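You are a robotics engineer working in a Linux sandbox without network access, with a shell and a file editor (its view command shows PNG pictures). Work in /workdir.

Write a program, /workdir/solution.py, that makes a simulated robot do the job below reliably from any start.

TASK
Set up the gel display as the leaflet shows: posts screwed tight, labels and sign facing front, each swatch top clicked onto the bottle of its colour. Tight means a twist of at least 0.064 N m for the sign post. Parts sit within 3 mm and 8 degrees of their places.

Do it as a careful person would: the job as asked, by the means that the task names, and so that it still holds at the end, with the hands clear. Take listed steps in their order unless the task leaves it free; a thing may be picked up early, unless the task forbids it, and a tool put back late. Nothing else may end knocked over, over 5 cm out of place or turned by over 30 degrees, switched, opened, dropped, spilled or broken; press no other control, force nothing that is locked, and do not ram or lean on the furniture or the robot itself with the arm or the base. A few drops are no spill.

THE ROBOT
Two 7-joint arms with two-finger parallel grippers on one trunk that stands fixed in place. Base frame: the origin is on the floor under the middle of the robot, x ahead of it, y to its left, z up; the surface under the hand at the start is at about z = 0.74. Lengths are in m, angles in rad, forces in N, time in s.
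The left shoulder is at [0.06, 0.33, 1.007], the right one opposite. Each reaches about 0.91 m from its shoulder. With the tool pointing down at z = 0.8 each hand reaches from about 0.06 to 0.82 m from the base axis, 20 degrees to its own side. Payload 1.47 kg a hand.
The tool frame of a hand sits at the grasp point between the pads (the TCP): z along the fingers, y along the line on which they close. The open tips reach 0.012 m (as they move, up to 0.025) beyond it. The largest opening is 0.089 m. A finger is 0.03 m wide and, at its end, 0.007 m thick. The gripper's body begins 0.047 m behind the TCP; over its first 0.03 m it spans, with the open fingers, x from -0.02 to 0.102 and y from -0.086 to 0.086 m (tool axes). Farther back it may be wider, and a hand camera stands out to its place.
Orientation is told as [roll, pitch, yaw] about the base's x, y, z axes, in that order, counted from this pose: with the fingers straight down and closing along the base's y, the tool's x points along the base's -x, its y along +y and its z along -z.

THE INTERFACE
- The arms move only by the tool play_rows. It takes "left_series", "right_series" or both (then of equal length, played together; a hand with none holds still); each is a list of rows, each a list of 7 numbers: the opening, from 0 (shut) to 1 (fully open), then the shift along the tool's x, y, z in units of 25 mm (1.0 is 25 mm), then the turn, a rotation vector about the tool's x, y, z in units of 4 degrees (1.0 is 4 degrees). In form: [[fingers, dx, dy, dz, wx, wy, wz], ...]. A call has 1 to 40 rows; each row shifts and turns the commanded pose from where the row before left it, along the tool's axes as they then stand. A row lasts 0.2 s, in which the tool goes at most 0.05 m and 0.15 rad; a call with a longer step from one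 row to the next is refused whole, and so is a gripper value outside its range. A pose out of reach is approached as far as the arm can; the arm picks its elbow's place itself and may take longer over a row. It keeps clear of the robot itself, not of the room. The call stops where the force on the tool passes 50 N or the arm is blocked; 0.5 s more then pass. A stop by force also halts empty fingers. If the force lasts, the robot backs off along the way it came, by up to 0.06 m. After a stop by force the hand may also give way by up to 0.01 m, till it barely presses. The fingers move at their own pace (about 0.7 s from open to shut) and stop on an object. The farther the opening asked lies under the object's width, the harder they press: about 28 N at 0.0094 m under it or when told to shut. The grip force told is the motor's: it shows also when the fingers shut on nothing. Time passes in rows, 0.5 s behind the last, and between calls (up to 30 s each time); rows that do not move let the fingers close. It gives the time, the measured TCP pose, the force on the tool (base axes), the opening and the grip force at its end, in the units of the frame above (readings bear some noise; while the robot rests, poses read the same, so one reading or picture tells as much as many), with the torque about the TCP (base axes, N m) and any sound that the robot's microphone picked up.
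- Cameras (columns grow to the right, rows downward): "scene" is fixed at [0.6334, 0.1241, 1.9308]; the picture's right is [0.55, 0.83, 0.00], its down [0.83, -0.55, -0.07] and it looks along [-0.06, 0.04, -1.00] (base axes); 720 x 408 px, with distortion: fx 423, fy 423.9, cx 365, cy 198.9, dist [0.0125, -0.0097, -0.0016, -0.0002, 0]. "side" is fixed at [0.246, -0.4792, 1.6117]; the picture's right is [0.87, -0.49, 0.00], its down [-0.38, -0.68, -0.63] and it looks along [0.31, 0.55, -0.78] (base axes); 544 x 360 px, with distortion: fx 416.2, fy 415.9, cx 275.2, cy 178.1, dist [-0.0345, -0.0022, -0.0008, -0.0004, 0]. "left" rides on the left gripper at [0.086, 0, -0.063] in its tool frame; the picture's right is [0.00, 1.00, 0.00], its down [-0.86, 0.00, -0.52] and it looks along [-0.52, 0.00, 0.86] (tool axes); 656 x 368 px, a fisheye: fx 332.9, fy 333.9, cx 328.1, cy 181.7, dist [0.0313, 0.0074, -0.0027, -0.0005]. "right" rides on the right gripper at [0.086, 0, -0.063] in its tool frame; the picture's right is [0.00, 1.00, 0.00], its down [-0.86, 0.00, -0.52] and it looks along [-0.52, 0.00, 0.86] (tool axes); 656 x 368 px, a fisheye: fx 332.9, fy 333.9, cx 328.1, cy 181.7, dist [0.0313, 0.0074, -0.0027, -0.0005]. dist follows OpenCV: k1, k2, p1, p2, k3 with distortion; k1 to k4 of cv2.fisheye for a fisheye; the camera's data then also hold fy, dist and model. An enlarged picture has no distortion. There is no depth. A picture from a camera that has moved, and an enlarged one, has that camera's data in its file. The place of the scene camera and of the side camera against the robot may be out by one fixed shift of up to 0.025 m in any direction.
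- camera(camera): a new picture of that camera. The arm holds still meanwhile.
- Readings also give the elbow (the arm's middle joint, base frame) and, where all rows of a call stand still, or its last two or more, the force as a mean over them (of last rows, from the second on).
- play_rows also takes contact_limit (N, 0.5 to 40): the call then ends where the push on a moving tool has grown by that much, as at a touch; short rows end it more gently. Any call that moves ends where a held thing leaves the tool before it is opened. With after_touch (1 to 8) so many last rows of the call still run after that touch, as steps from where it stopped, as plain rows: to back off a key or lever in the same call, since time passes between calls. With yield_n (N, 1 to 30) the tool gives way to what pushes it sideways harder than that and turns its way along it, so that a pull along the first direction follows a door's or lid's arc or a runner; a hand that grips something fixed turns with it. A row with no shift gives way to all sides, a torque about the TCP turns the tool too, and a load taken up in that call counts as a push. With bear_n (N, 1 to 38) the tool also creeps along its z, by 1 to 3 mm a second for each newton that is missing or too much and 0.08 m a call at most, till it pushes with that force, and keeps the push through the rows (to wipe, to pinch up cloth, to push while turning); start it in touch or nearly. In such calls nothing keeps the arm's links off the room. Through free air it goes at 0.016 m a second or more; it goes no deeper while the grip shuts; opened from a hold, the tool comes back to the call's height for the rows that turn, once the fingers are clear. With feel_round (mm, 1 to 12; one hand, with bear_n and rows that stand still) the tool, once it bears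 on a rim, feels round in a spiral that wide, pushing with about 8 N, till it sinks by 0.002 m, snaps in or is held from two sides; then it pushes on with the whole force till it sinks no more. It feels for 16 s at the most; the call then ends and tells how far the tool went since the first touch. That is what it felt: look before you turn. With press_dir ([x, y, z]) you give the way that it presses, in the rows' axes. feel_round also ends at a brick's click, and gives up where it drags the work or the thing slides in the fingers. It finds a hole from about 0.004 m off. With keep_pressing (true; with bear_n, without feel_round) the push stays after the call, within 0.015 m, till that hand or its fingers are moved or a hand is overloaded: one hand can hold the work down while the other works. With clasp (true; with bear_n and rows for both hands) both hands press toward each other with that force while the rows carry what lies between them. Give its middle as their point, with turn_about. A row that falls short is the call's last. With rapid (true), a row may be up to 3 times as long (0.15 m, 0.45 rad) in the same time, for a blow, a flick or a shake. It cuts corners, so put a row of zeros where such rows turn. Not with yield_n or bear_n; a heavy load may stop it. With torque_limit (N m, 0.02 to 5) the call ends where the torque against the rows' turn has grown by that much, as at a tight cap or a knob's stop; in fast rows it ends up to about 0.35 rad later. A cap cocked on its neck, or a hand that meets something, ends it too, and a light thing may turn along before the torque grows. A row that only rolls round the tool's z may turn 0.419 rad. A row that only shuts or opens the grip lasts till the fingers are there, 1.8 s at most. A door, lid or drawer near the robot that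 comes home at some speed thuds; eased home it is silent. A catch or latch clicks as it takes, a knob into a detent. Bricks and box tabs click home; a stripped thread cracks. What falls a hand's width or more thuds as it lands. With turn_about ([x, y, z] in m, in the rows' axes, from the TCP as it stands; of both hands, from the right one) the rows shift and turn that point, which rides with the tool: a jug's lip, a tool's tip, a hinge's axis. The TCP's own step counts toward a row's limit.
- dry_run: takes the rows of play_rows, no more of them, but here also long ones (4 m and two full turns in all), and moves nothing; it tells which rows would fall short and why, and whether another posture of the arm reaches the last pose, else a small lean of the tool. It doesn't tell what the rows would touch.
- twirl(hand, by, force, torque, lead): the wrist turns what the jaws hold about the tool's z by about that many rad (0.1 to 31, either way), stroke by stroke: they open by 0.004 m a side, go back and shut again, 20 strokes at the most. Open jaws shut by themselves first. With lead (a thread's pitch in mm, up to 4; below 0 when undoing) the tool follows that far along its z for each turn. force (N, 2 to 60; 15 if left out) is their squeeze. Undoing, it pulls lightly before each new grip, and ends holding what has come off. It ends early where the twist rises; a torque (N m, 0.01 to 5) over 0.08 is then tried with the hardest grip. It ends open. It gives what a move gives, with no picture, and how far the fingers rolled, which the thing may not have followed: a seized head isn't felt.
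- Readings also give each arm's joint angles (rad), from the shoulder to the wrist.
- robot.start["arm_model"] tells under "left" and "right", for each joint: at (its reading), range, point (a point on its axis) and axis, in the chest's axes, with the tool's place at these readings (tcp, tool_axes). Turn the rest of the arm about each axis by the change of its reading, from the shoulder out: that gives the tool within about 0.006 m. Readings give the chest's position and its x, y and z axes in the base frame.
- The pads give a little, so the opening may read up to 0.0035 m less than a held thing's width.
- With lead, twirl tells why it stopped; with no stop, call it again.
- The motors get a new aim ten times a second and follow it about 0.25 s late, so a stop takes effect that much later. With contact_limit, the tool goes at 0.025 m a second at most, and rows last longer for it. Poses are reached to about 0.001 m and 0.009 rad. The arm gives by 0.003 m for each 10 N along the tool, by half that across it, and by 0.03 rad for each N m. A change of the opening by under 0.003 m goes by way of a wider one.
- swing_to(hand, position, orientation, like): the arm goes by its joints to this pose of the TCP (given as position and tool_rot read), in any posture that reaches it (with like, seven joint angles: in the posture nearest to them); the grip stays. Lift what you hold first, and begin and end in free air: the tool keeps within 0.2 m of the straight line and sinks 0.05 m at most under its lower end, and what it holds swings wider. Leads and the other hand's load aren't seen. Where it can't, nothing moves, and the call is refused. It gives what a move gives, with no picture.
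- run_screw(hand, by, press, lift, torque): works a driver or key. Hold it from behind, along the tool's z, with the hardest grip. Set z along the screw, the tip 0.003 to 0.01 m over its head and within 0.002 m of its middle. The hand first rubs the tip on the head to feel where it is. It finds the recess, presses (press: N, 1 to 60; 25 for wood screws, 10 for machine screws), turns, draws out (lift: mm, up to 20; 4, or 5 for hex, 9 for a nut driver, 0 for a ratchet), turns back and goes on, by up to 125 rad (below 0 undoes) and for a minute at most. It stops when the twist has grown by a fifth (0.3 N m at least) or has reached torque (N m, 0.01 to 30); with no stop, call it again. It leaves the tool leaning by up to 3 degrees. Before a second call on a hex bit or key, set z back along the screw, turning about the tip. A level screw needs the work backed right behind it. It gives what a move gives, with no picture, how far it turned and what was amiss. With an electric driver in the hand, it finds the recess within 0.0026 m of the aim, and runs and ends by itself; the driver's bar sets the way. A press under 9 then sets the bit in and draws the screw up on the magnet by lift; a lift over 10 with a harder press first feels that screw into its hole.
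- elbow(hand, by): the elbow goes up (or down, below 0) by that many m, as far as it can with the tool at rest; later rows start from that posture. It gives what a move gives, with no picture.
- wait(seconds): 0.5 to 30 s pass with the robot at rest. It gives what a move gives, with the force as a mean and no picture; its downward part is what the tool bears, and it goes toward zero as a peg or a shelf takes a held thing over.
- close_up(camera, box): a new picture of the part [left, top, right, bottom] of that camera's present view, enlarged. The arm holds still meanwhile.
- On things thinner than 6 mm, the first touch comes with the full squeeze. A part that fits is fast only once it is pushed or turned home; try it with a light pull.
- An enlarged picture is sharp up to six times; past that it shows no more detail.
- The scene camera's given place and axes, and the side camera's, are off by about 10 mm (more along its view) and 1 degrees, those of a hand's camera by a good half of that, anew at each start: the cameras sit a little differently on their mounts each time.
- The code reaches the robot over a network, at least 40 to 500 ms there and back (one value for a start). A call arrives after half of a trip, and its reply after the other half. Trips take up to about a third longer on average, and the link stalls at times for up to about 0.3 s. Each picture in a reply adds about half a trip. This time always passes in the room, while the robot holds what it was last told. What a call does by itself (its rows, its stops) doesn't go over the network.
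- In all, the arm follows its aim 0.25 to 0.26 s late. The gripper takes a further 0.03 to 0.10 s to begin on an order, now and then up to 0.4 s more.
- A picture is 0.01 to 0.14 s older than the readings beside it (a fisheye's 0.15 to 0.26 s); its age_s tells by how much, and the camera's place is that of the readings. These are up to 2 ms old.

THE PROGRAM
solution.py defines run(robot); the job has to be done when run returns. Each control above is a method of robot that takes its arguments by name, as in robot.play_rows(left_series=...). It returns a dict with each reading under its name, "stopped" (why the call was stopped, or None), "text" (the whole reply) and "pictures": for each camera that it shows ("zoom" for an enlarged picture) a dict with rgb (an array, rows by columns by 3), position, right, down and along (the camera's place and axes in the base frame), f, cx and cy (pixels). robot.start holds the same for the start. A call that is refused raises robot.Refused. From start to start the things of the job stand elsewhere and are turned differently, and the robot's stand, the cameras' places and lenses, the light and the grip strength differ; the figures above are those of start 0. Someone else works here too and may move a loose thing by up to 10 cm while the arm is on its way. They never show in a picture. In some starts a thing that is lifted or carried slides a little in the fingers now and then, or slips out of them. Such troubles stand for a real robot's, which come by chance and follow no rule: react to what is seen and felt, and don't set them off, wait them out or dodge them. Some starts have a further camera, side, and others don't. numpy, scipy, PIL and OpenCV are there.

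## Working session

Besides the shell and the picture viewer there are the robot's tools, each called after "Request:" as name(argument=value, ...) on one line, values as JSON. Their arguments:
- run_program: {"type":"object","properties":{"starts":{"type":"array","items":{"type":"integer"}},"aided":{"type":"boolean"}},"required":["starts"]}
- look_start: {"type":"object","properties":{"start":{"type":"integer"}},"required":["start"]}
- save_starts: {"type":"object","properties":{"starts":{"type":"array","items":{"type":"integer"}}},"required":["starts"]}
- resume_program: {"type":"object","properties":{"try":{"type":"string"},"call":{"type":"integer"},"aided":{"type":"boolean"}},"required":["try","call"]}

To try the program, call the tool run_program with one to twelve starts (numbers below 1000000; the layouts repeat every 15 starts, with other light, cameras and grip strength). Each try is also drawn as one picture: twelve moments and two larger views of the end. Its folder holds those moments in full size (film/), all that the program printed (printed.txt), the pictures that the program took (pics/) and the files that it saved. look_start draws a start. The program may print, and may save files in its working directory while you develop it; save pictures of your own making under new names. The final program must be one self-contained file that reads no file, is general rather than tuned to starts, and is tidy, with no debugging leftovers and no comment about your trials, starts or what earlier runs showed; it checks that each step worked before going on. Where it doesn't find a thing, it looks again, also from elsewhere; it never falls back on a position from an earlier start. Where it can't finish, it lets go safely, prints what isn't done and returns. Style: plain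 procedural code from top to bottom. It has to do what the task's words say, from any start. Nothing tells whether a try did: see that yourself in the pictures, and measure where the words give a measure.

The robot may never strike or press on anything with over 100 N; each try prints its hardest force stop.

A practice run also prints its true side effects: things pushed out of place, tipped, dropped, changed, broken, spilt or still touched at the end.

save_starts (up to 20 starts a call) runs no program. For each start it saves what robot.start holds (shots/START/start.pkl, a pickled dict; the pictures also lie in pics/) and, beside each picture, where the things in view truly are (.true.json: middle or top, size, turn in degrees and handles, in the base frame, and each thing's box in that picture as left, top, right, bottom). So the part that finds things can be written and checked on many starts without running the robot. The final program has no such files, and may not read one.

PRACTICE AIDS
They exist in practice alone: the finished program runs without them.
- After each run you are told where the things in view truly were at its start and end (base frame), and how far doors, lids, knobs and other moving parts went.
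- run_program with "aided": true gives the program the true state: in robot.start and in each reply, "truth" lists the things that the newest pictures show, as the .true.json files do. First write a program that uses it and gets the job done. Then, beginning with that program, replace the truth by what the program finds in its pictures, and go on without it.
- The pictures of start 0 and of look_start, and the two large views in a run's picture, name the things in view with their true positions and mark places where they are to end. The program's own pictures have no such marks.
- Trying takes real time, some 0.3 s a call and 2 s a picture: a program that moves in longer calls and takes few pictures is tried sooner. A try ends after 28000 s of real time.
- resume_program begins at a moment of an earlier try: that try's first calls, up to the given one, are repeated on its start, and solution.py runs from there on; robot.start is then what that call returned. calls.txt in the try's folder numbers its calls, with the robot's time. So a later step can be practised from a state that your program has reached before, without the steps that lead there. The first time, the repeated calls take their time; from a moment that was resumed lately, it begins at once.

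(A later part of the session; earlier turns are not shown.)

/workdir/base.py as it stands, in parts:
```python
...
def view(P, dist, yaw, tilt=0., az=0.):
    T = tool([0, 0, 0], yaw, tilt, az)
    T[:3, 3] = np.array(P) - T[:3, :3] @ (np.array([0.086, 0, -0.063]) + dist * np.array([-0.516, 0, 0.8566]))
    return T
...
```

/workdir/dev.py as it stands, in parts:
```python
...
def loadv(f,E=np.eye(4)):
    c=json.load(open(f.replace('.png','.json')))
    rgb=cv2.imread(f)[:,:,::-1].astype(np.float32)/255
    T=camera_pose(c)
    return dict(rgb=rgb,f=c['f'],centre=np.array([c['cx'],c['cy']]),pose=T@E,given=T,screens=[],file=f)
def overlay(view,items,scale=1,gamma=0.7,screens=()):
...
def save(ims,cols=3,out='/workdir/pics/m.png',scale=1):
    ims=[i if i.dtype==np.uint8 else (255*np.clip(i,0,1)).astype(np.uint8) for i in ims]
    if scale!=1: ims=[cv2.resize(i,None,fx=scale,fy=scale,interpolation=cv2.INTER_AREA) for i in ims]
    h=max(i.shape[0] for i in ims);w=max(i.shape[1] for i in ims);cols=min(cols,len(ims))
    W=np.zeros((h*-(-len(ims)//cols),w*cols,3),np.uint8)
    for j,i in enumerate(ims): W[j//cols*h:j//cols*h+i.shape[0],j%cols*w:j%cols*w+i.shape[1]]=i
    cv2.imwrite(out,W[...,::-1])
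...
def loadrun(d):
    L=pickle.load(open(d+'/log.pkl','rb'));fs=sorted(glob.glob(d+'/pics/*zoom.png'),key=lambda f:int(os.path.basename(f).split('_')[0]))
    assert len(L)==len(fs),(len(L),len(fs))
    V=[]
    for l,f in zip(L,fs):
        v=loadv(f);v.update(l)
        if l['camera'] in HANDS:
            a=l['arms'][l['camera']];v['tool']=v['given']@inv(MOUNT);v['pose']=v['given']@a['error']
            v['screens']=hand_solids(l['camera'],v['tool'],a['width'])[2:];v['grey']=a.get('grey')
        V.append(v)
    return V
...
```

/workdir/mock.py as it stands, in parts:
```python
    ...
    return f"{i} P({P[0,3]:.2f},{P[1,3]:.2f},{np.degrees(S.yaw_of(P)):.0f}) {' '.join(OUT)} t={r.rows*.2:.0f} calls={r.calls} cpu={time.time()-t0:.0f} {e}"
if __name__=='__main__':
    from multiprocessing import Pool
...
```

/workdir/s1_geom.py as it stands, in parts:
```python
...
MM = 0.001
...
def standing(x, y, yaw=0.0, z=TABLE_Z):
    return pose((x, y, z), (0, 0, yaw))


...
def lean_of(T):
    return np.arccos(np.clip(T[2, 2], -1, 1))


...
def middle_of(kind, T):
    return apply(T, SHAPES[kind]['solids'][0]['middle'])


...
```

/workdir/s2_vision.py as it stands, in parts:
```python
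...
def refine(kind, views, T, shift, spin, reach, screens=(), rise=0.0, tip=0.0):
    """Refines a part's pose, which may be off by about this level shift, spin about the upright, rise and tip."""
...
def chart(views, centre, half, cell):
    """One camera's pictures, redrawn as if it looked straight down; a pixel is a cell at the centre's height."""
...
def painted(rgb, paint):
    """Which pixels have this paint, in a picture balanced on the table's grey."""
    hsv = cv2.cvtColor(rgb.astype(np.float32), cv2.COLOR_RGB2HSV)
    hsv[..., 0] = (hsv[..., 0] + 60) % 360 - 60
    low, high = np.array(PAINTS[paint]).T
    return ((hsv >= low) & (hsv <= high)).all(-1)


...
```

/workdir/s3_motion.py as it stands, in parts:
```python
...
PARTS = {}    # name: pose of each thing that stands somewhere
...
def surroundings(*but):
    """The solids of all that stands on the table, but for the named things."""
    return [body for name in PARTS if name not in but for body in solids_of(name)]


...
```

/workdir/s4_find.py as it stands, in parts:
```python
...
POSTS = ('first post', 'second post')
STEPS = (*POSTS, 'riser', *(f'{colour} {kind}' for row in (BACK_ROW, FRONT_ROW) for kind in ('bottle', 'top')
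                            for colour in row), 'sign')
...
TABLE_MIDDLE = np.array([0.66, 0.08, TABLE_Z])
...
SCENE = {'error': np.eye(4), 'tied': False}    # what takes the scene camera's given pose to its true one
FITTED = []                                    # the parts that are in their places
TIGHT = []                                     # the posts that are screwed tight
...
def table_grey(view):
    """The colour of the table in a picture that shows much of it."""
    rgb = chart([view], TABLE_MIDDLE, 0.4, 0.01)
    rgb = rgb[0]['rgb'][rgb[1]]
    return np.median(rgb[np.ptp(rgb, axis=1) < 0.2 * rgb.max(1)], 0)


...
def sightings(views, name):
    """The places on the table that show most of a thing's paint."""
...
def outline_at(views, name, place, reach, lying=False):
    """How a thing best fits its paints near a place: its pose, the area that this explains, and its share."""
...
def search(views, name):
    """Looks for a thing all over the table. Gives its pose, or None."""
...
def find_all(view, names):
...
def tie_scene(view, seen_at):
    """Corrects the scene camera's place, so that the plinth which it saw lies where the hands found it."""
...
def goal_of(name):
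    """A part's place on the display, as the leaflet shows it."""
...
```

Request:
run_program(starts=[200,201,202,203,204,205,206,207,208,209,210,211])

```text
start 200: the program ran to its end; ended at 1711 s after 571 calls; force stops 0; side effects: none; picture: runs/031_start200/film.png
truly, at the start (base frame, m): display plinth middle [0.658, 0.062, 0.757], turned -170.0 degrees; display sign middle [0.818, -0.32, 0.777], turned -90.0 degrees; display riser middle [0.857, 0.375, 0.761], turned -84.0 degrees; red gel bottle middle [0.716, 0.377, 0.776], turned -88.0 degrees; orange gel bottle middle [0.555, 0.273, 0.776], turned -106.0 degrees; yellow gel bottle middle [0.713, 0.195, 0.776], turned -80.0 degrees; green gel bottle middle [0.55, 0.45, 0.776], turned -95.0 degrees; teal gel bottle middle [0.563, 0.219, 0.776], turned -101.0 degrees; blue gel bottle middle [0.765, 0.207, 0.776], turned -75.0 degrees; purple gel bottle middle [0.638, 0.412, 0.776], turned -38.0 degrees; pink gel bottle middle [0.773, 0.391, 0.776], turned -83.0 degrees; sign post middle [0.763, -0.274, 0.829], turned -90.0 degrees; sign post middle [0.762, -0.364, 0.829], turned -90.0 degrees; red swatch top middle [0.524, -0.162, 0.758], turned -91.0 degrees; orange swatch top middle [0.64, -0.278, 0.758], turned -129.0 degrees; yellow swatch top middle [0.716, -0.103, 0.758], turned -120.0 degrees
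truly, at the end (base frame, m): display plinth middle [0.49, 0.021, 0.757], turned 180.0 degrees; display sign middle [0.489, -0.041, 0.94], turned 180.0 degrees; display riser middle [0.49, 0.002, 0.783], turned 180.0 degrees; red gel bottle middle [0.582, 0.001, 0.832], turned 179.0 degrees; orange gel bottle middle [0.521, 0.002, 0.832], turned 180.0 degrees; yellow gel bottle middle [0.458, 0.002, 0.832], turned 179.0 degrees; green gel bottle middle [0.398, 0.002, 0.832], turned 179.0 degrees; teal gel bottle middle [0.584, 0.066, 0.79], turned 179.0 degrees; blue gel bottle middle [0.522, 0.066, 0.79], turned 179.0 degrees; purple gel bottle middle [0.459, 0.066, 0.79], turned 180.0 degrees; pink gel bottle middle [0.397, 0.067, 0.79], turned 180.0 degrees; sign post middle [0.379, -0.039, 0.842], turned -40.0 degrees; sign post middle [0.599, -0.041, 0.842], turned -37.0 degrees; red swatch top middle [0.582, 0.001, 0.876], turned -180.0 degrees; orange swatch top middle [0.521, 0.002, 0.876], turned 180.0 degrees; yellow swatch top middle [0.458, 0.002, 0.876], turned 179.0 degrees
The display is set up.

start 201: the program ran to its end; ended at 1714 s after 589 calls; force stops 0; side effects: none; picture: runs/031_start201/film.png
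truly, at the start (base frame, m): display plinth middle [0.616, 0.059, 0.757], turned -3.0 degrees; display sign middle [0.827, -0.197, 0.777], turned -80.0 degrees; display riser middle [0.782, 0.348, 0.761], turned -96.0 degrees; red gel bottle middle [0.694, 0.389, 0.776], turned -64.0 degrees; orange gel bottle middle [0.591, 0.289, 0.776], turned 167.0 degrees; yellow gel bottle middle [0.681, 0.238, 0.776], turned -94.0 degrees; green gel bottle middle [0.705, 0.505, 0.776], turned 69.0 degrees; teal gel bottle middle [0.625, 0.214, 0.776], turned -72.0 degrees; blue gel bottle middle [0.702, 0.299, 0.776], turned -122.0 degrees; purple gel bottle middle [0.53, 0.341, 0.776], turned -61.0 degrees; pink gel bottle middle [0.616, 0.413, 0.776], turned 46.0 degrees; sign post middle [0.764, -0.162, 0.829], turned -80.0 degrees; sign post middle [0.779, -0.25, 0.829], turned -80.0 degrees; red swatch top middle [0.515, -0.249, 0.758], turned -85.0 degrees; orange swatch top middle [0.588, -0.38, 0.758], turned -91.0 degrees; yellow swatch top middle [0.636, -0.058, 0.758], turned -176.0 degrees
truly, at the end (base frame, m): display plinth middle [0.492, -0.014, 0.757], turned 24.0 degrees; display sign middle [0.467, 0.041, 0.94], turned 24.0 degrees; display riser middle [0.486, 0.002, 0.783], turned -156.0 degrees; red gel bottle middle [0.401, -0.036, 0.832], turned 24.0 degrees; orange gel bottle middle [0.457, -0.011, 0.832], turned 24.0 degrees; yellow gel bottle middle [0.514, 0.014, 0.832], turned 23.0 degrees; green gel bottle middle [0.571, 0.039, 0.832], turned 23.0 degrees; teal gel bottle middle [0.425, -0.094, 0.79], turned 24.0 degrees; blue gel bottle middle [0.483, -0.068, 0.79], turned 23.0 degrees; purple gel bottle middle [0.539, -0.044, 0.79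], turned 23.0 degrees; pink gel bottle middle [0.596, -0.019, 0.79], turned 24.0 degrees; sign post middle [0.568, 0.086, 0.842], turned -45.0 degrees; sign post middle [0.367, -0.003, 0.842], turned -55.0 degrees; red swatch top middle [0.401, -0.036, 0.876], turned 25.0 degrees; orange swatch top middle [0.457, -0.011, 0.876], turned 23.0 degrees; yellow swatch top middle [0.514, 0.014, 0.876], turned 24.0 degrees
Setback: the blue top is not where it was seen
The display is set up.

start 202: the program ran to its end; ended at 1850 s after 574 calls; force stops 0; side effects: none; picture: runs/031_start202/film.png
truly, at the start (base frame, m): display plinth middle [0.533, 0.041, 0.757], turned 85.0 degrees; display sign middle [0.814, -0.228, 0.777], turned -92.0 degrees; display riser middle [0.799, 0.145, 0.761], turned 80.0 degrees; red gel bottle middle [0.555, 0.303, 0.776], turned -74.0 degrees; orange gel bottle middle [0.635, 0.291, 0.776], turned -118.0 degrees; yellow gel bottle middle [0.688, 0.111, 0.776], turned -54.0 degrees; green gel bottle middle [0.624, 0.453, 0.776], turned -99.0 degrees; teal gel bottle middle [0.608, 0.23, 0.776], turned -52.0 degrees; blue gel bottle middle [0.709, 0.258, 0.776], turned -108.0 degrees; purple gel bottle middle [0.555, 0.408, 0.776], turned 73.0 degrees; pink gel bottle middle [0.698, 0.371, 0.776], turned -168.0 degrees; sign post middle [0.759, -0.181, 0.829], turned -92.0 degrees; sign post middle [0.757, -0.271, 0.829], turned -92.0 degrees; red swatch top middle [0.508, -0.176, 0.758], turned -125.0 degrees; orange swatch top middle [0.693, -0.369, 0.758], turned -68.0 degrees; yellow swatch top middle [0.703, -0.091, 0.758], turned -91.0 degrees
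truly, at the end (base frame, m): display plinth middle [0.497, 0.025, 0.757], turned 99.0 degrees; display sign middle [0.436, 0.014, 0.94], turned 99.0 degrees; display riser middle [0.479, 0.022, 0.783], turned -81.0 degrees; red gel bottle middle [0.495, -0.069, 0.832], turned 99.0 degrees; orange gel bottle middle [0.485, -0.008, 0.832], turned 99.0 degrees; yellow gel bottle middle [0.474, 0.052, 0.832], turned 99.0 degrees; green gel bottle middle [0.464, 0.113, 0.832], turned 99.0 degrees; teal gel bottle middle [0.557, -0.06, 0.79], turned 99.0 degrees; blue gel bottle middle [0.547, 0.002, 0.79], turned 100.0 degrees; purple gel bottle middle [0.536, 0.062, 0.79], turned 99.0 degrees; pink gel bottle middle [0.526, 0.123, 0.79], turned 99.0 degrees; sign post middle [0.419, 0.124, 0.842], turned -31.0 degrees; sign post middle [0.454, -0.094, 0.842], turned -77.0 degrees; red swatch top middle [0.495, -0.069, 0.876], turned 99.0 degrees; orange swatch top middle [0.485, -0.008, 0.876], turned 100.0 degrees; yellow swatch top middle [0.474, 0.052, 0.876], turned 100.0 degrees
The display is set up.

start 203: the program ran to its end; ended at 1856 s after 627 calls; force stops 0; side effects: none; picture: runs/031_start203/film.png
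truly, at the start (base frame, m): display plinth middle [0.664, -0.119, 0.757], turned -7.0 degrees; display sign middle [0.794, -0.427, 0.777], turned -100.0 degrees; display riser middle [0.907, 0.277, 0.761], turned -12.0 degrees; red gel bottle middle [0.792, 0.163, 0.776], turned -81.0 degrees; orange gel bottle middle [0.514, 0.155, 0.776], turned -97.0 degrees; yellow gel bottle middle [0.774, 0.11, 0.776], turned -72.0 degrees; green gel bottle middle [0.505, 0.249, 0.776], turned -39.0 degrees; teal gel bottle middle [0.662, 0.133, 0.776], turned -124.0 degrees; blue gel bottle middle [0.709, 0.069, 0.776], turned -135.0 degrees; purple gel bottle middle [0.633, 0.284, 0.776], turned -124.0 degrees; pink gel bottle middle [0.711, 0.346, 0.776], turned 82.0 degrees; sign post middle [0.747, -0.373, 0.829], turned -100.0 degrees; sign post middle [0.732, -0.462, 0.829], turned -100.0 degrees; red swatch top middle [0.487, -0.335, 0.758], turned -97.0 degrees; orange swatch top middle [0.668, -0.45, 0.758], turned -93.0 degrees; yellow swatch top middle [0.667, -0.265, 0.758], turned -99.0 degrees
truly, at the end (base frame, m): display plinth middle [0.486, -0.017, 0.757], turned -8.0 degrees; display sign middle [0.496, 0.042, 0.94], turned -8.0 degrees; display riser middle [0.488, 0.0, 0.783], turned 172.0 degrees; red gel bottle middle [0.395, 0.013, 0.832], turned -9.0 degrees; orange gel bottle middle [0.458, 0.004, 0.832], turned -8.0 degrees; yellow gel bottle middle [0.518, -0.005, 0.832], turned -8.0 degrees; green gel bottle middle [0.581, -0.014, 0.832], turned -8.0 degrees; teal gel bottle middle [0.387, -0.049, 0.79], turned -8.0 degrees; blue gel bottle middle [0.449, -0.058, 0.79], turned -7.0 degrees; purple gel bottle middle [0.51, -0.067,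 0.79], turned -8.0 degrees; pink gel bottle middle [0.572, -0.077, 0.79], turned -10.0 degrees; sign post middle [0.604, 0.027, 0.842], turned -62.0 degrees; sign post middle [0.386, 0.059, 0.842], turned -11.0 degrees; red swatch top middle [0.395, 0.013, 0.876], turned -10.0 degrees; orange swatch top middle [0.458, 0.004, 0.876], turned -10.0 degrees; yellow swatch top middle [0.518, -0.005, 0.876], turned -11.0 degrees
The display is set up.

start 204: the program ran to its end; ended at 1826 s after 592 calls; force stops 0; side effects: none; picture: runs/031_start204/film.png
truly, at the start (base frame, m): display plinth middle [0.556, 0.032, 0.757], turned -5.0 degrees; display sign middle [0.801, -0.328, 0.777], turned -102.0 degrees; display riser middle [0.859, 0.427, 0.761], turned -81.0 degrees; red gel bottle middle [0.712, 0.351, 0.776], turned -77.0 degrees; orange gel bottle middle [0.528, 0.292, 0.776], turned -142.0 degrees; yellow gel bottle middle [0.758, 0.133, 0.776], turned -116.0 degrees; green gel bottle middle [0.511, 0.421, 0.776], turned -122.0 degrees; teal gel bottle middle [0.612, 0.26, 0.776], turned -47.0 degrees; blue gel bottle middle [0.733, 0.294, 0.776], turned -109.0 degrees; purple gel bottle middle [0.585, 0.358, 0.776], turned -125.0 degrees; pink gel bottle middle [0.585, 0.42, 0.776], turned -72.0 degrees; sign post middle [0.756, -0.273, 0.829], turned -102.0 degrees; sign post middle [0.737, -0.361, 0.829], turned -102.0 degrees; red swatch top middle [0.572, -0.277, 0.758], turned -66.0 degrees; orange swatch top middle [0.647, -0.368, 0.758], turned 22.0 degrees; yellow swatch top middle [0.723, -0.129, 0.758], turned -102.0 degrees
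truly, at the end (base frame, m): display plinth middle [0.469, 0.01, 0.757], turned -6.0 degrees; display sign middle [0.475, 0.07, 0.94], turned -6.0 degrees; display riser middle [0.471, 0.027, 0.783], turned -6.0 degrees; red gel bottle middle [0.38, 0.036, 0.832], turned -6.0 degrees; orange gel bottle middle [0.44, 0.03, 0.832], turned -6.0 degrees; yellow gel bottle middle [0.503, 0.023, 0.832], turned -6.0 degrees; green gel bottle middle [0.564, 0.017, 0.832], turned -6.0 degrees; teal gel bottle middle [0.373, -0.026, 0.79], turned -6.0 degrees; blue gel bottle middle [0.434, -0.034, 0.79], turned -6.0 degrees; purple gel bottle middle [0.496, -0.039, 0.79], turned -6.0 degrees; pink gel bottle middle [0.558, -0.047, 0.79], turned -6.0 degrees; sign post middle [0.585, 0.059, 0.842], turned -61.0 degrees; sign post middle [0.366, 0.082, 0.842], turned -57.0 degrees; red swatch top middle [0.38, 0.036, 0.876], turned -6.0 degrees; orange swatch top middle [0.44, 0.03, 0.876], turned -5.0 degrees; yellow swatch top middle [0.503, 0.023, 0.876], turned -7.0 degrees
Setback: the teal top is not where it was seen
The display is set up.

start 205: the program ran to its end; ended at 2105 s after 618 calls; force stops 0; side effects: none; picture: runs/031_start205/film.png
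truly, at the start (base frame, m): display plinth middle [0.499, 0.145, 0.757], turned -22.0 degrees; display sign middle [0.819, -0.136, 0.777], turned -84.0 degrees; display riser middle [0.858, 0.525, 0.761], turned 27.0 degrees; red gel bottle middle [0.768, 0.374, 0.776], turned -46.0 degrees; orange gel bottle middle [0.534, 0.386, 0.776], turned -39.0 degrees; yellow gel bottle middle [0.685, 0.304, 0.776], turned 80.0 degrees; green gel bottle middle [0.559, 0.52, 0.776], turned -123.0 degrees; teal gel bottle middle [0.6, 0.31, 0.776], turned -70.0 degrees; blue gel bottle middle [0.664, 0.368, 0.776], turned -113.0 degrees; purple gel bottle middle [0.498, 0.456, 0.776], turned -74.0 degrees; pink gel bottle middle [0.576, 0.459, 0.776], turned -124.0 degrees; sign post middle [0.759, -0.097, 0.829], turned -84.0 degrees; sign post middle [0.768, -0.187, 0.829], turned -84.0 degrees; red swatch top middle [0.487, -0.139, 0.758], turned -108.0 degrees; orange swatch top middle [0.704, -0.263, 0.758], turned -96.0 degrees; yellow swatch top middle [0.556, -0.089, 0.758], turned -103.0 degrees
truly, at the end (base frame, m): display plinth middle [0.446, 0.077, 0.757], turned -46.0 degrees; display sign middle [0.49, 0.119, 0.94], turned -46.0 degrees; display riser middle [0.46, 0.09, 0.783], turned -46.0 degrees; red gel bottle middle [0.396, 0.156, 0.832], turned -47.0 degrees; orange gel bottle middle [0.439, 0.111, 0.832], turned -47.0 degrees; yellow gel bottle middle [0.481, 0.067, 0.832], turned -46.0 degrees; green gel bottle middle [0.524, 0.022, 0.832], turned -47.0 degrees; teal gel bottle middle [0.35, 0.112, 0.79], turned -46.0 degrees; blue gel bottle middle [0.392, 0.067, 0.79], turned -47.0 degrees; purple gel bottle middle [0.434, 0.022, 0.79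], turned -46.0 degrees; pink gel bottle middle [0.478, -0.023, 0.79], turned -46.0 degrees; sign post middle [0.567, 0.039, 0.842], turned -82.0 degrees; sign post middle [0.415, 0.198, 0.842], turned -36.0 degrees; red swatch top middle [0.396, 0.156, 0.876], turned -47.0 degrees; orange swatch top middle [0.439, 0.111, 0.876], turned -44.0 degrees; yellow swatch top middle [0.481, 0.067, 0.876], turned -45.0 degrees
The display is set up.

start 206: the program ran to its end; ended at 1997 s after 653 calls; force stops 0; side effects: none; picture: runs/031_start206/film.png
truly, at the start (base frame, m): display plinth middle [0.633, 0.15, 0.757], turned 90.0 degrees; display sign middle [0.805, -0.195, 0.777], turned -95.0 degrees; display riser middle [0.792, 0.54, 0.761], turned 82.0 degrees; red gel bottle middle [0.687, 0.441, 0.776], turned 47.0 degrees; orange gel bottle middle [0.468, 0.341, 0.776], turned -93.0 degrees; yellow gel bottle middle [0.75, 0.235, 0.776], turned -77.0 degrees; green gel bottle middle [0.538, 0.499, 0.776], turned -64.0 degrees; teal gel bottle middle [0.477, 0.262, 0.776], turned -82.0 degrees; blue gel bottle middle [0.582, 0.333, 0.776], turned -98.0 degrees; purple gel bottle middle [0.612, 0.442, 0.776], turned 95.0 degrees; pink gel bottle middle [0.58, 0.55, 0.776], turned -93.0 degrees; sign post middle [0.753, -0.146, 0.829], turned -95.0 degrees; sign post middle [0.746, -0.235, 0.829], turned -95.0 degrees; red swatch top middle [0.544, -0.095, 0.758], turned 128.0 degrees; orange swatch top middle [0.557, -0.211, 0.758], turned -69.0 degrees; yellow swatch top middle [0.752, 0.0, 0.758], turned -99.0 degrees
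truly, at the end (base frame, m): display plinth middle [0.48, 0.033, 0.757], turned 66.0 degrees; display sign middle [0.425, 0.057, 0.94], turned 66.0 degrees; display riser middle [0.463, 0.04, 0.783], turned 66.0 degrees; red gel bottle middle [0.426, -0.046, 0.832], turned 66.0 degrees; orange gel bottle middle [0.451, 0.012, 0.832], turned 66.0 degrees; yellow gel bottle middle [0.475, 0.068, 0.832], turned 66.0 degrees; green gel bottle middle [0.5, 0.125, 0.832], turned 66.0 degrees; teal gel bottle middle [0.485, -0.07, 0.79], turned 66.0 degrees; blue gel bottle middle [0.509, -0.014, 0.79], turned 66.0 degrees; purple gel bottle middle [0.535, 0.042, 0.79], turned 66.0 degrees; pink gel bottle middle [0.559, 0.099, 0.79], turned 66.0 degrees; sign post middle [0.469, 0.158, 0.842], turned -73.0 degrees; sign post middle [0.38, -0.043, 0.842], turned -74.0 degrees; red swatch top middle [0.426, -0.046, 0.876], turned 67.0 degrees; orange swatch top middle [0.451, 0.012, 0.876], turned 67.0 degrees; yellow swatch top middle [0.475, 0.068, 0.876], turned 69.0 degrees
The display is set up.

start 207: the program ran to its end; ended at 1747 s after 570 calls; force stops 0; side effects: none; picture: runs/031_start207/film.png
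truly, at the start (base frame, m): display plinth middle [0.517, 0.016, 0.757], turned -6.0 degrees; display sign middle [0.797, -0.217, 0.777], turned -91.0 degrees; display riser middle [0.769, 0.326, 0.761], turned -83.0 degrees; red gel bottle middle [0.68, 0.373, 0.776], turned 64.0 degrees; orange gel bottle middle [0.498, 0.242, 0.776], turned 146.0 degrees; yellow gel bottle middle [0.817, 0.146, 0.776], turned -50.0 degrees; green gel bottle middle [0.608, 0.467, 0.776], turned -57.0 degrees; teal gel bottle middle [0.639, 0.202, 0.776], turned -62.0 degrees; blue gel bottle middle [0.613, 0.274, 0.776], turned -94.0 degrees; purple gel bottle middle [0.676, 0.265, 0.776], turned -80.0 degrees; pink gel bottle middle [0.619, 0.387, 0.776], turned -79.0 degrees; sign post middle [0.741, -0.171, 0.829], turned -91.0 degrees; sign post middle [0.74, -0.261, 0.829], turned -91.0 degrees; red swatch top middle [0.492, -0.289, 0.758], turned -84.0 degrees; orange swatch top middle [0.665, -0.397, 0.758], turned -60.0 degrees; yellow swatch top middle [0.639, -0.115, 0.758], turned -81.0 degrees
truly, at the end (base frame, m): display plinth middle [0.471, 0.008, 0.757], turned -4.0 degrees; display sign middle [0.476, 0.07, 0.94], turned -4.0 degrees; display riser middle [0.473, 0.026, 0.783], turned -4.0 degrees; red gel bottle middle [0.379, 0.033, 0.832], turned -5.0 degrees; orange gel bottle middle [0.442, 0.029, 0.832], turned -5.0 degrees; yellow gel bottle middle [0.504, 0.023, 0.832], turned -5.0 degrees; green gel bottle middle [0.565, 0.02, 0.832], turned -4.0 degrees; teal gel bottle middle [0.374, -0.03, 0.79], turned -4.0 degrees; blue gel bottle middle [0.436, -0.036, 0.79], turned -4.0 degrees; purple gel bottle middle [0.498, -0.04, 0.79], turned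 -5.0 degrees; pink gel bottle middle [0.56, -0.045, 0.79], turned -4.0 degrees; sign post middle [0.585, 0.061, 0.842], turned -43.0 degrees; sign post middle [0.366, 0.077, 0.842], turned -47.0 degrees; red swatch top middle [0.379, 0.033, 0.876], turned -5.0 degrees; orange swatch top middle [0.442, 0.029, 0.876], turned -4.0 degrees; yellow swatch top middle [0.504, 0.023, 0.876], turned -6.0 degrees
The display is set up.

start 208: the program ran to its end; ended at 2045 s after 654 calls; force stops 0; side effects: none; picture: runs/031_start208/film.png
truly, at the start (base frame, m): display plinth middle [0.491, 0.022, 0.757], turned -172.0 degrees; display sign middle [0.795, -0.212, 0.777], turned -91.0 degrees; display riser middle [0.905, 0.254, 0.761], turned -1.0 degrees; red gel bottle middle [0.747, 0.378, 0.776], turned -72.0 degrees; orange gel bottle middle [0.528, 0.246, 0.776], turned -92.0 degrees; yellow gel bottle middle [0.705, 0.085, 0.776], turned 97.0 degrees; green gel bottle middle [0.548, 0.451, 0.776], turned 26.0 degrees; teal gel bottle middle [0.686, 0.186, 0.776], turned -65.0 degrees; blue gel bottle middle [0.697, 0.253, 0.776], turned -67.0 degrees; purple gel bottle middle [0.589, 0.312, 0.776], turned -95.0 degrees; pink gel bottle middle [0.581, 0.382, 0.776], turned -74.0 degrees; sign post middle [0.74, -0.166, 0.829], turned -91.0 degrees; sign post middle [0.739, -0.256, 0.829], turned -91.0 degrees; red swatch top middle [0.517, -0.264, 0.758], turned 30.0 degrees; orange swatch top middle [0.753, -0.388, 0.758], turned -74.0 degrees; yellow swatch top middle [0.623, -0.113, 0.758], turned -163.0 degrees
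truly, at the end (base frame, m): display plinth middle [0.49, 0.022, 0.757], turned -172.0 degrees; display sign middle [0.499, -0.038, 0.94], turned -172.0 degrees; display riser middle [0.493, 0.004, 0.783], turned 8.0 degrees; red gel bottle middle [0.585, 0.018, 0.832], turned -172.0 degrees; orange gel bottle middle [0.524, 0.009, 0.832], turned -171.0 degrees; yellow gel bottle middle [0.461, 0.0, 0.832], turned -172.0 degrees; green gel bottle middle [0.4, -0.01, 0.832], turned -172.0 degrees; teal gel bottle middle [0.576, 0.08, 0.79], turned -172.0 degrees; blue gel bottle middle [0.515, 0.071, 0.79], turned -172.0 degrees; purple gel bottle middle [0.453, 0.062, 0.79], turned -172.0 degrees; pink gel bottle middle [0.392, 0.055, 0.79], turned -172.0 degrees; sign post middle [0.39, -0.054, 0.842], turned -77.0 degrees; sign post middle [0.608, -0.023, 0.842], turned -83.0 degrees; red swatch top middle [0.585, 0.018, 0.876], turned -173.0 degrees; orange swatch top middle [0.524, 0.009, 0.876], turned -172.0 degrees; yellow swatch top middle [0.461, 0.0, 0.876], turned -173.0 degrees
Setback: the pink top has slid in the right hand
The display is set up.

start 209: the program ran to its end; ended at 2723 s after 815 calls; force stops 0; side effects: none; picture: runs/031_start209/film.png
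truly, at the start (base frame, m): display plinth middle [0.612, 0.106, 0.757], turned -170.0 degrees; display sign middle [0.788, -0.197, 0.777], turned -91.0 degrees; display riser middle [0.838, 0.357, 0.761], turned 86.0 degrees; red gel bottle middle [0.752, 0.483, 0.776], turned -116.0 degrees; orange gel bottle middle [0.568, 0.42, 0.776], turned -86.0 degrees; yellow gel bottle middle [0.684, 0.245, 0.776], turned -100.0 degrees; green gel bottle middle [0.501, 0.485, 0.776], turned -109.0 degrees; teal gel bottle middle [0.573, 0.31, 0.776], turned -85.0 degrees; blue gel bottle middle [0.735, 0.32, 0.776], turned -76.0 degrees; purple gel bottle middle [0.647, 0.405, 0.776], turned -154.0 degrees; pink gel bottle middle [0.646, 0.523, 0.776], turned -116.0 degrees; sign post middle [0.733, -0.151, 0.829], turned -91.0 degrees; sign post middle [0.732, -0.241, 0.829], turned -91.0 degrees; red swatch top middle [0.512, -0.19, 0.758], turned 35.0 degrees; orange swatch top middle [0.676, -0.274, 0.758], turned -82.0 degrees; yellow swatch top middle [0.658, -0.05, 0.758], turned -102.0 degrees
truly, at the end (base frame, m): display plinth middle [0.483, 0.021, 0.757], turned -167.0 degrees; display sign middle [0.788, -0.197, 0.777], turned -91.0 degrees; display riser middle [0.488, 0.004, 0.783], turned 13.0 degrees; red gel bottle middle [0.579, 0.025, 0.832], turned -167.0 degrees; orange gel bottle middle [0.517, 0.01, 0.832], turned -167.0 degrees; yellow gel bottle middle [0.457, -0.004, 0.832], turned -167.0 degrees; green gel bottle middle [0.397, -0.018, 0.832], turned -167.0 degrees; teal gel bottle middle [0.563, 0.088, 0.79], turned -167.0 degrees; blue gel bottle middle [0.504, 0.074, 0.79], turned -167.0 degrees; purple gel bottle middle [0.443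, 0.06, 0.79], turned -167.0 degrees; pink gel bottle middle [0.382, 0.046, 0.79], turned -167.0 degrees; sign post middle [0.39, -0.063, 0.842], turned -72.0 degrees; sign post middle [0.604, -0.013, 0.842], turned -76.0 degrees; red swatch top middle [0.579, 0.025, 0.876], turned -165.0 degrees; orange swatch top middle [0.517, 0.01, 0.876], turned -167.0 degrees; yellow swatch top middle [0.457, -0.004, 0.876], turned -166.0 degrees
Setback: the left hand was stopped: stopped in row 8 (left hand): the held thing left the tool; the
Setback: the riser has moved
Setback: the left hand was stopped: stopped in row 32 (left hand): the held thing left the tool; th
Setback: the right hand was stopped: stopped in row 15 (right hand): the held thing left the tool; 
Setback: the pink top is not where it was seen
Setback: the pink top is not where it was seen
Setback: the pink top is not where it was seen
Setback: the pink top is not where it was seen
Not done: pink top, sign

start 210: the program ran to its end; ended at 1858 s after 632 calls; force stops 0; side effects: none; picture: runs/031_start210/film.png
truly, at the start (base frame, m): display plinth middle [0.716, 0.171, 0.757], turned -173.0 degrees; display sign middle [0.795, -0.126, 0.777], turned -82.0 degrees; display riser middle [0.834, 0.529, 0.761], turned 106.0 degrees; red gel bottle middle [0.763, 0.357, 0.776], turned -90.0 degrees; orange gel bottle middle [0.527, 0.378, 0.776], turned -68.0 degrees; yellow gel bottle middle [0.726, 0.303, 0.776], turned -77.0 degrees; green gel bottle middle [0.739, 0.405, 0.776], turned -8.0 degrees; teal gel bottle middle [0.534, 0.223, 0.776], turned -94.0 degrees; blue gel bottle middle [0.681, 0.382, 0.776], turned -80.0 degrees; purple gel bottle middle [0.734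, 0.488, 0.776], turned -92.0 degrees; pink gel bottle middle [0.674, 0.503, 0.776], turned -58.0 degrees; sign post middle [0.733, -0.09, 0.829], turned -82.0 degrees; sign post middle [0.746, -0.179, 0.829], turned -82.0 degrees; red swatch top middle [0.552, -0.122, 0.758], turned -108.0 degrees; orange swatch top middle [0.665, -0.291, 0.758], turned -58.0 degrees; yellow swatch top middle [0.66, -0.047, 0.758], turned 55.0 degrees
truly, at the end (base frame, m): display plinth middle [0.456, 0.06, 0.757], turned -173.0 degrees; display sign middle [0.463, -0.001, 0.94], turned -173.0 degrees; display riser middle [0.457, 0.042, 0.783], turned 7.0 degrees; red gel bottle middle [0.55, 0.054, 0.832], turned -173.0 degrees; orange gel bottle middle [0.488, 0.046, 0.832], turned -173.0 degrees; yellow gel bottle middle [0.427, 0.038, 0.832], turned -174.0 degrees; green gel bottle middle [0.364, 0.031, 0.832], turned -173.0 degrees; teal gel bottle middle [0.542, 0.117, 0.79], turned -173.0 degrees; blue gel bottle middle [0.481, 0.109, 0.79], turned -173.0 degrees; purple gel bottle middle [0.42, 0.101, 0.79], turned -173.0 degrees; pink gel bottle middle [0.358, 0.094, 0.79], turned -174.0 degrees; sign post middle [0.354, -0.014, 0.842], turned -70.0 degrees; sign post middle [0.572, 0.013, 0.842], turned -67.0 degrees; red swatch top middle [0.55, 0.054, 0.876], turned -174.0 degrees; orange swatch top middle [0.488, 0.046, 0.876], turned -174.0 degrees; yellow swatch top middle [0.427, 0.038, 0.876], turned -172.0 degrees
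The display is set up.

start 211: the program ran to its end; ended at 1870 s after 600 calls; force stops 0; side effects: none; picture: runs/031_start211/film.png
truly, at the start (base frame, m): display plinth middle [0.68, 0.198, 0.757], turned 178.0 degrees; display sign middle [0.868, -0.134, 0.777], turned -82.0 degrees; display riser middle [0.844, 0.454, 0.761], turned -107.0 degrees; red gel bottle middle [0.74, 0.48, 0.776], turned -75.0 degrees; orange gel bottle middle [0.667, 0.383, 0.776], turned -98.0 degrees; yellow gel bottle middle [0.732, 0.328, 0.776], turned -91.0 degrees; green gel bottle middle [0.649, 0.559, 0.776], turned -87.0 degrees; teal gel bottle middle [0.558, 0.322, 0.776], turned -82.0 degrees; blue gel bottle middle [0.742, 0.386, 0.776], turned -12.0 degrees; purple gel bottle middle [0.568, 0.399, 0.776], turned 44.0 degrees; pink gel bottle middle [0.699, 0.582, 0.776], turned -100.0 degrees; sign post middle [0.806, -0.097, 0.829], turned -82.0 degrees; sign post middle [0.819, -0.186, 0.829], turned -82.0 degrees; red swatch top middle [0.597, -0.084, 0.758], turned -96.0 degrees; orange swatch top middle [0.59, -0.201, 0.758], turned 157.0 degrees; yellow swatch top middle [0.703, -0.016, 0.758], turned -112.0 degrees
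truly, at the end (base frame, m): display plinth middle [0.485, 0.024, 0.757], turned -162.0 degrees; display sign middle [0.503, -0.034, 0.94], turned -163.0 degrees; display riser middle [0.49, 0.007, 0.783], turned 17.0 degrees; red gel bottle middle [0.58, 0.034, 0.832], turned -162.0 degrees; orange gel bottle middle [0.519, 0.016, 0.832], turned -162.0 degrees; yellow gel bottle middle [0.46, -0.003, 0.832], turned -163.0 degrees; green gel bottle middle [0.402, -0.02, 0.832], turned -162.0 degrees; teal gel bottle middle [0.56, 0.095, 0.79], turned -163.0 degrees; blue gel bottle middle [0.5, 0.077, 0.79], turned -162.0 degrees; purple gel bottle middle [0.441, 0.057, 0.79], turned -162.0 degrees; pink gel bottle middle [0.382, 0.039, 0.79], turned -163.0 degrees; sign post middle [0.399, -0.068, 0.842], turned -64.0 degrees; sign post middle [0.608, -0.001, 0.842], turned -57.0 degrees; red swatch top middle [0.58, 0.034, 0.876], turned -163.0 degrees; orange swatch top middle [0.519, 0.016, 0.876], turned -161.0 degrees; yellow swatch top middle [0.46, -0.003, 0.876], turned -162.0 degrees
The display is set up.
```

```bash
cd /workdir; cp solution.py old/sol_031.py; ls runs/031_start209 runs/031_start209/film; grep -n "left the tool" runs/031_start209/calls.txt | cut -c1-160; tail -3 runs/031_start209/calls.txt | cut -c1-200; ls runs/031_start209/pics/*.png | tail -75 | xargs -n1 basename | tr '\n' ' '
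```

```text
runs/031_start209:
calls.txt
film
film.png
pics
printed.txt
solution.py

runs/031_start209/film:
00_0s.png
01_69s.png
02_144s.png
03_249s.png
04_402s.png
05_669s.png
06_931s.png
07_1415s.png
08_1658s.png
09_1945s.png
10_2415s.png
11_2723s.png
813 2710.1 s play_rows
814 2719.1 s play_rows
815 2722.9 s play_rows
645_zoom.png 647_zoom.png 649_zoom.png 655_zoom.png 663_zoom.png 670_zoom.png 672_zoom.png 674_zoom.png 676_zoom.png 682_zoom.png 689_zoom.png 698_zoom.png 700_zoom.png 703_zoom.png 710_zoom.png 718_zoom.png 724_zoom.png 726_zoom.png 730_zoom.png 742_zoom.png 743_zoom.png 744_zoom.png 745_zoom.png 747_zoom.png 749_zoom.png 751_zoom.png 753_zoom.png 755_zoom.png 758_zoom.png 761_zoom.png 764_zoom.png 771_zoom.png 772_zoom.png 773_zoom.png 774_zoom.png 777_zoom.png 779_zoom.png 782_zoom.png 784_zoom.png 786_zoom.png 789_zoom.png 791_zoom.png 793_zoom.png 796_zoom.png 803_zoom.png 804_zoom.png 805_zoom.png 806_zoom.png 809_zoom.png 811_zoom.png 814_zoom.png 816_zoom.png 818_zoom.png 820_zoom.png 823_zoom.png 825_zoom.png 827_zoom.png 830_zoom.png 837_zoom.png 838_zoom.png 839_zoom.png 840_zoom.png 843_zoom.png 845_zoom.png 848_zoom.png 850_zoom.png 852_zoom.png 854_zoom.png 856_zoom.png 858_zoom.png 860_zoom.png 862_zoom.png 864_zoom.png 866_zoom.png 869_zoom.png 
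```

```bash
cd /workdir; python3 - <<'E'
import cv2,numpy as np
d='runs/031_start209/'
ims=[]
for k in (726,730,747,749,751,753,755,758,761,764):
    im=cv2.resize(cv2.imread(d+f'pics/{k}_zoom.png'),(300,300),interpolation=cv2.INTER_AREA);cv2.putText(im,str(k),(5,20),0,.6,(0,255,255),2);ims.append(im)
cv2.imwrite('pics/m.png',np.vstack([np.hstack(ims[:5]),np.hstack(ims[5:])]))
E
```

```text
(no output)
```

View /workdir/pics/m.png

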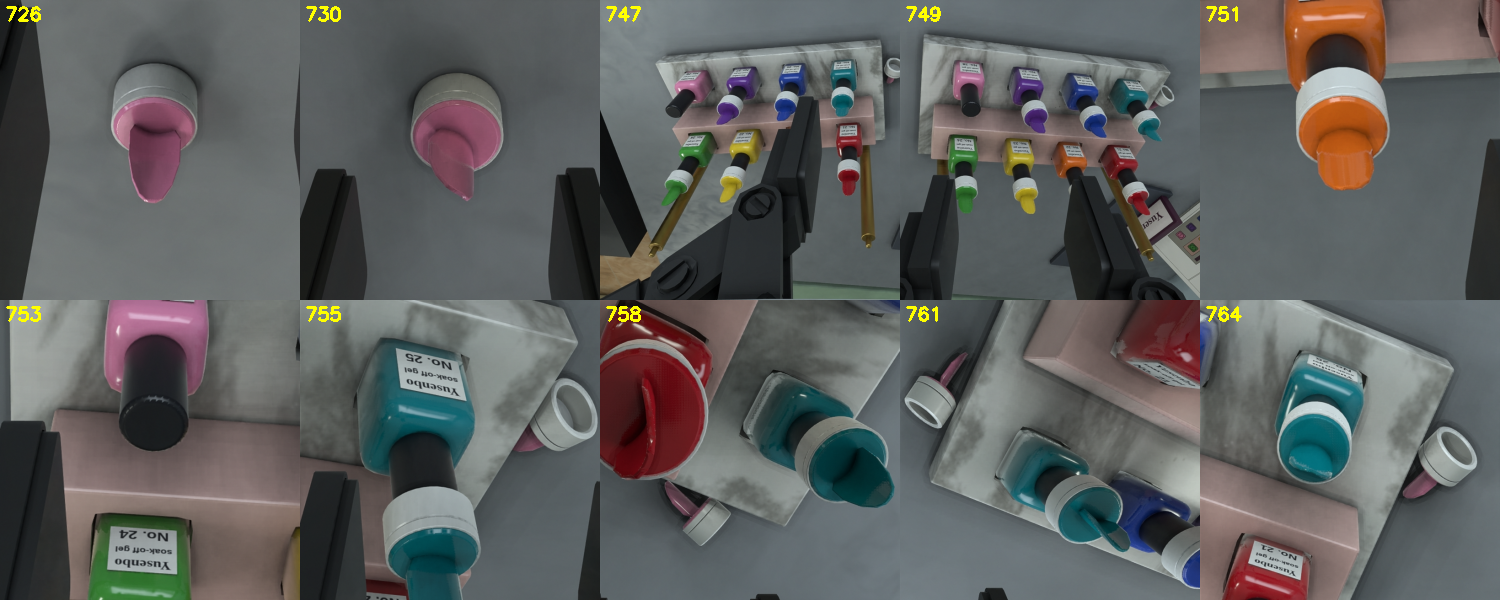

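```bash
cd /workdir; export OMP_NUM_THREADS=1; cat > t50.py <<'E'
exec(open("dev.py").read())
d='runs/031_start209/pics/'
def scene(ks,dd=d):
    tiles=[loadv(dd+f'{k:03d}_zoom.png') for k in ks];view=chart(tiles,TABLE_MIDDLE,0.72,1.3*MM)[0]
    view.update(given=view['pose']);view['grey']=table_grey(view);return view
s0=scene([742,743,744,745])
first=sorted(int(os.path.basename(f)[:3]) for f in glob.glob(d+'*zoom.png'))[:4];s1=scene(first)
find_all(s1,['leaflet','plinth']);seen=PARTS['plinth'];PARTS['plinth']=standing(.612,.106,np.radians(-170));tie_scene(s1,seen);find_all(s1,['leaflet','holder','sign'])
PARTS['plinth']=standing(.483,.021,np.radians(-167));TIGHT[:]=POSTS
for n in STEPS[:-2]: PARTS[n]=goal_of(n);FITTED.append(n)
s0['pose']=SCENE['error']@s0['given']
T,s=refine('plinth',[s0],PARTS['plinth'],.01,.1,.03,surroundings('plinth'));print(T[:3,3],s)
if __name__=='__main__':
    name='pink top';pl=sightings([s0],name)
    for p in pl:
        print(p,[(middle_of('top',T),round(np.degrees(lean_of(T))),round(a*1e6),round(float(s),2)) for T,a,s in (outline_at([s0],name,p,.03,l) for l in (0,1))])
    T=search([s0],name);print(T[:3,3])
    flat,_=chart([s0],np.array([.58,.04,.76]),.12,.0005);flat['screens']=[]
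    m=painted(flat['rgb']/flat['grey'],'pink')
    save([flat['rgb']**.8,np.repeat(m[...,None],3,2).astype('f4'),overlay(flat,[('top',T)])],3)
E
python3 t50.py
```

```text
[0.483 0.022 0.74 ] 0.8835616438356164
[0.624 0.077 0.74 ] [(array([0.62 , 0.074, 0.747]), 0, -260, -0.47), (array([0.595, 0.08 , 0.777]), 113, 144, 0.23)]
[0.6   0.083 0.779]
```

View /workdir/pics/m.png

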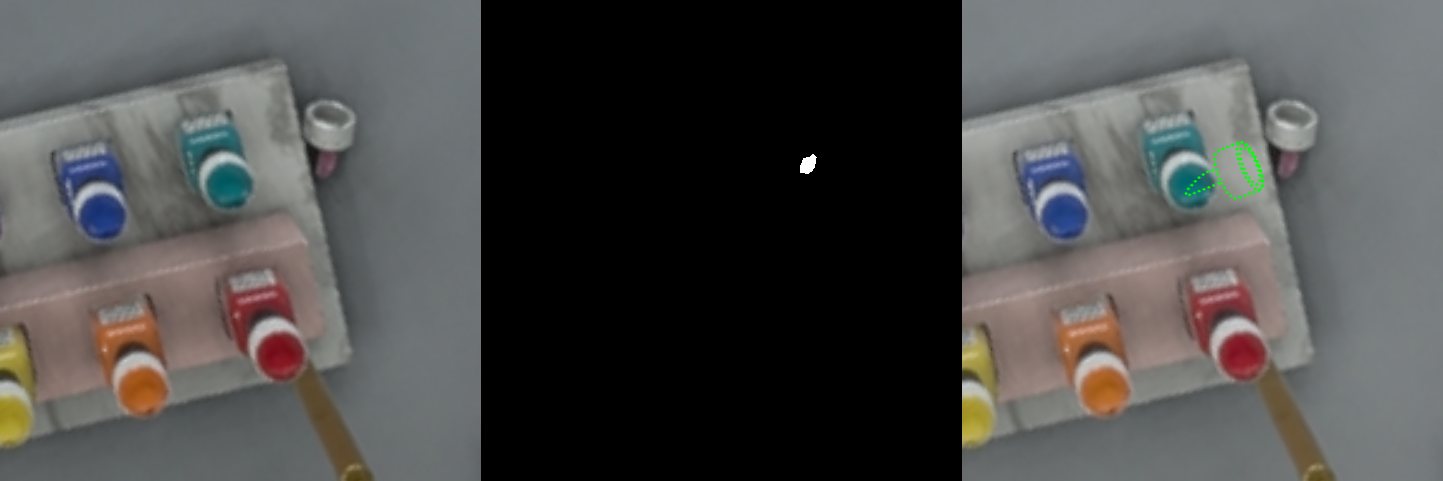

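```bash
cd /workdir; export OMP_NUM_THREADS=1; cat t29.py | head -40; echo ----; cat t42.py; echo ----; cat t47.py; echo ----; cat e14.py
```

```text
exec(open("dev.py").read())
from multiprocessing import Pool
def one(d):
    S={k:[] for k in SMALL};N={k:[] for k in SMALL}
    L=pickle.load(open(d+'/log.pkl','rb'));fs=sorted(glob.glob(d+'/pics/*zoom.png'),key=lambda f:int(os.path.basename(f).split('_')[0]))
    v=scene_of(d,4); v['pose']=L[15]['scene']@v['given']; ref=L[15]['parts']; PARTS.clear(); PARTS['plinth']=ref['plinth']
    for n in THINGS:
        if n=='plinth': continue
        T=search([v],n)
        if T is None or apart(T,ref[n])[0]>.004: print(d,n,T is not None and apart(T,ref[n]))
        PARTS[n]=ref[n]
        if kind_of(n) in SMALL: S[kind_of(n)].append(outline_at([v],n,middle_of(kind_of(n),ref[n]),.025)[2])
    for k,l in enumerate(L):
        if 'inspect' in l['chain'] and l['fits'] and l['fits'][0][0] in SMALL and not ('inspect' in L[k-1]['chain']):
            kind,T=l['fits'][-1]; n=min((m for m in l['parts'] if kind_of(m)==kind),key=lambda m:apart(l['parts'][m],T)[0])
            if k+1<len(L) and L[k+1]['camera']=='scene' or lies(T): continue
            a=l['arms'][l['camera']];w=loadv(fs[k]);w['pose']=w['given']@a['error'];w['screens']=hand_solids(l['camera'],w['given']@inv(MOUNT),a['width'])[2:];w['grey']=a['grey']
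            PARTS.clear();PARTS.update(l['parts']);p=middle_of(kind,PARTS[n])
            up=outline_at([w],n,p,.025);ly=outline_at([w],n,p,.025,True)
            N[kind].append((up[2],ly[1]/(up[1]+1e-9),apart(up[0],T)[0]*1e3))
            if up[2]<.2 or ly[1]/(up[1]+1e-9)>.8: print(d,k+1,n,up[1:],ly[1:])
    return S,N
with Pool(2) as p: R=p.map(one,sorted(glob.glob(sys.argv[1])))
for k in SMALL:
    S=sum((r[0][k] for r in R),[]);n=np.array(sum((r[1][k] for r in R),[]))
    print('scene',k,np.sort(S)[:5],np.median(S));print('near',k,len(n),np.sort(n[:,0])[:5],'ratio',np.sort(n[:,1])[-5:],'d',np.sort(n[:,2])[-3:])
----
exec(open("dev.py").read())
from multiprocessing import Pool
C=[('112','orange top',[219,220]),('113','purple top',[222,223,213]),('114','yellow top',[177,178,179]),('115','green top',[158,159]),('116','orange top',[150,151,125]),('118','yellow top',[128,129,116]),('119','teal top',[171,172,173])]
def one(c):
    s,name,ks=c
    V=logged('028_start'+s,ks);t0=time.process_time()
    T,share=fallen_pose(V,name)
    t=V[0]['log']['truth'].get([n for n in V[0]['log']['truth'] if name.split()[0] in n and 'top' in n][0]) if name.split()[0] in('red','orange','yellow') else None
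    mid=apply(T,box_of(name,np.eye(4)).mean(0))
    print(s,f'share {share:.2f} lean {np.degrees(lean_of(T)):.0f} mid',(mid*1000).round(1),'foot',(foot_of('top',T)[2]*1000).round(1),'collar z',(middle_of('top',T)[2]*1000).round(1),t and (t['centre'],t['tilt'],t['foot_top_z']),f'cpu {time.process_time()-t0:.0f}',flush=True)
    return s,name,ks,T,[cv2.resize(overlay(v,[('top',T)],screens=surroundings(name)),(300,300),interpolation=cv2.INTER_AREA) for v in (V*2)[:3]]
with Pool(2) as p: R=p.map(one,C,1)
pickle.dump([r[:4] for r in R],open('fallen.pkl','wb'))
save([i for r in R for i in r[4]],6)
----
exec(open("dev.py").read())
from multiprocessing import Pool
def one(c):
    s,name,ks,T=c
    V=logged(s,ks);PARTS[name]=T;out=[]
    for hand in HANDS:
        t0=time.process_time()
        for h in HANDS: ARMS[h].update(pose=rest_pose(h),load=None)
        u=[len(usable(hand,name,side_grips(h,T),T,MM)) for h in HOLDS['top']]
        f=plan_rescue(hand,name,())
        o=f'{s} {hand} usable={u}'
        if f:
            w=f[0];tool=T@w['pose'];c=apply(w['held'],(0,0,[h[0] for h in HOLDS['top'] if h[1]==w['width']][0]))*1000
            o+=f" w {w['width']} tilt {np.degrees(w['tilt']):.0f} tool-from-vertical {np.degrees(np.arccos(-tool[2,2])):.0f} ytilt {np.degrees(np.arcsin(tool[2,1])):.0f} aside {c[0]:.0f} depth {25-c[2]:.1f} station lean {np.degrees(lean_of(f[1])):.0f} hover {(foot_of('top',f[1])[2]-TABLE_Z)*1000:.0f}"
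        out.append(o+f' cpu {time.process_time()-t0:.0f}')
    return '\n'.join(out)
with Pool(2) as p:
    for o in p.imap(one,pickle.load(open('fallen2.pkl','rb'))): print(o)
----

# practice only: let tops fall late on the way to the display
_move, _DROPPED, _RNG = move, set(), []
def move(robot, hand, rows):
    arm = ARMS[hand]
    if not _RNG: _RNG.append(np.random.default_rng(int(abs(robot.start['left_position'][0]) * 1e4)))
    if arm['load'] and _chain()[:2] == ['travel', 'seat'] and arm['load']['name'] not in _DROPPED and len(rows) > 12 and 'top' in arm['load']['name']:
        name = arm['load']['name']; _DROPPED.add(name)
        if _RNG[0].random() < .45:
            k = int(_RNG[0].uniform(.45 * len(rows), len(rows) - 3)); w = min(1, (arm['width'] + .004) / FULL_OPENING)
            series = [[arm['opening'] if j < k else w, *map(float, row)] for j, row in enumerate(rows[:k + 3])]
            for first in range(0, len(series), 40): r = note(robot.play_rows(**{hand + '_series': series[first:first + 40]}))
            at = carried(hand)
            open_to(robot, hand, 0); say('DROP', name, 'row', k, 'of', len(rows), _p(inv(PARTS['plinth']) @ at), r.get('heard'), arm['width'])
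            raise Setback('dropped')
    return _move(robot, hand, rows)
```

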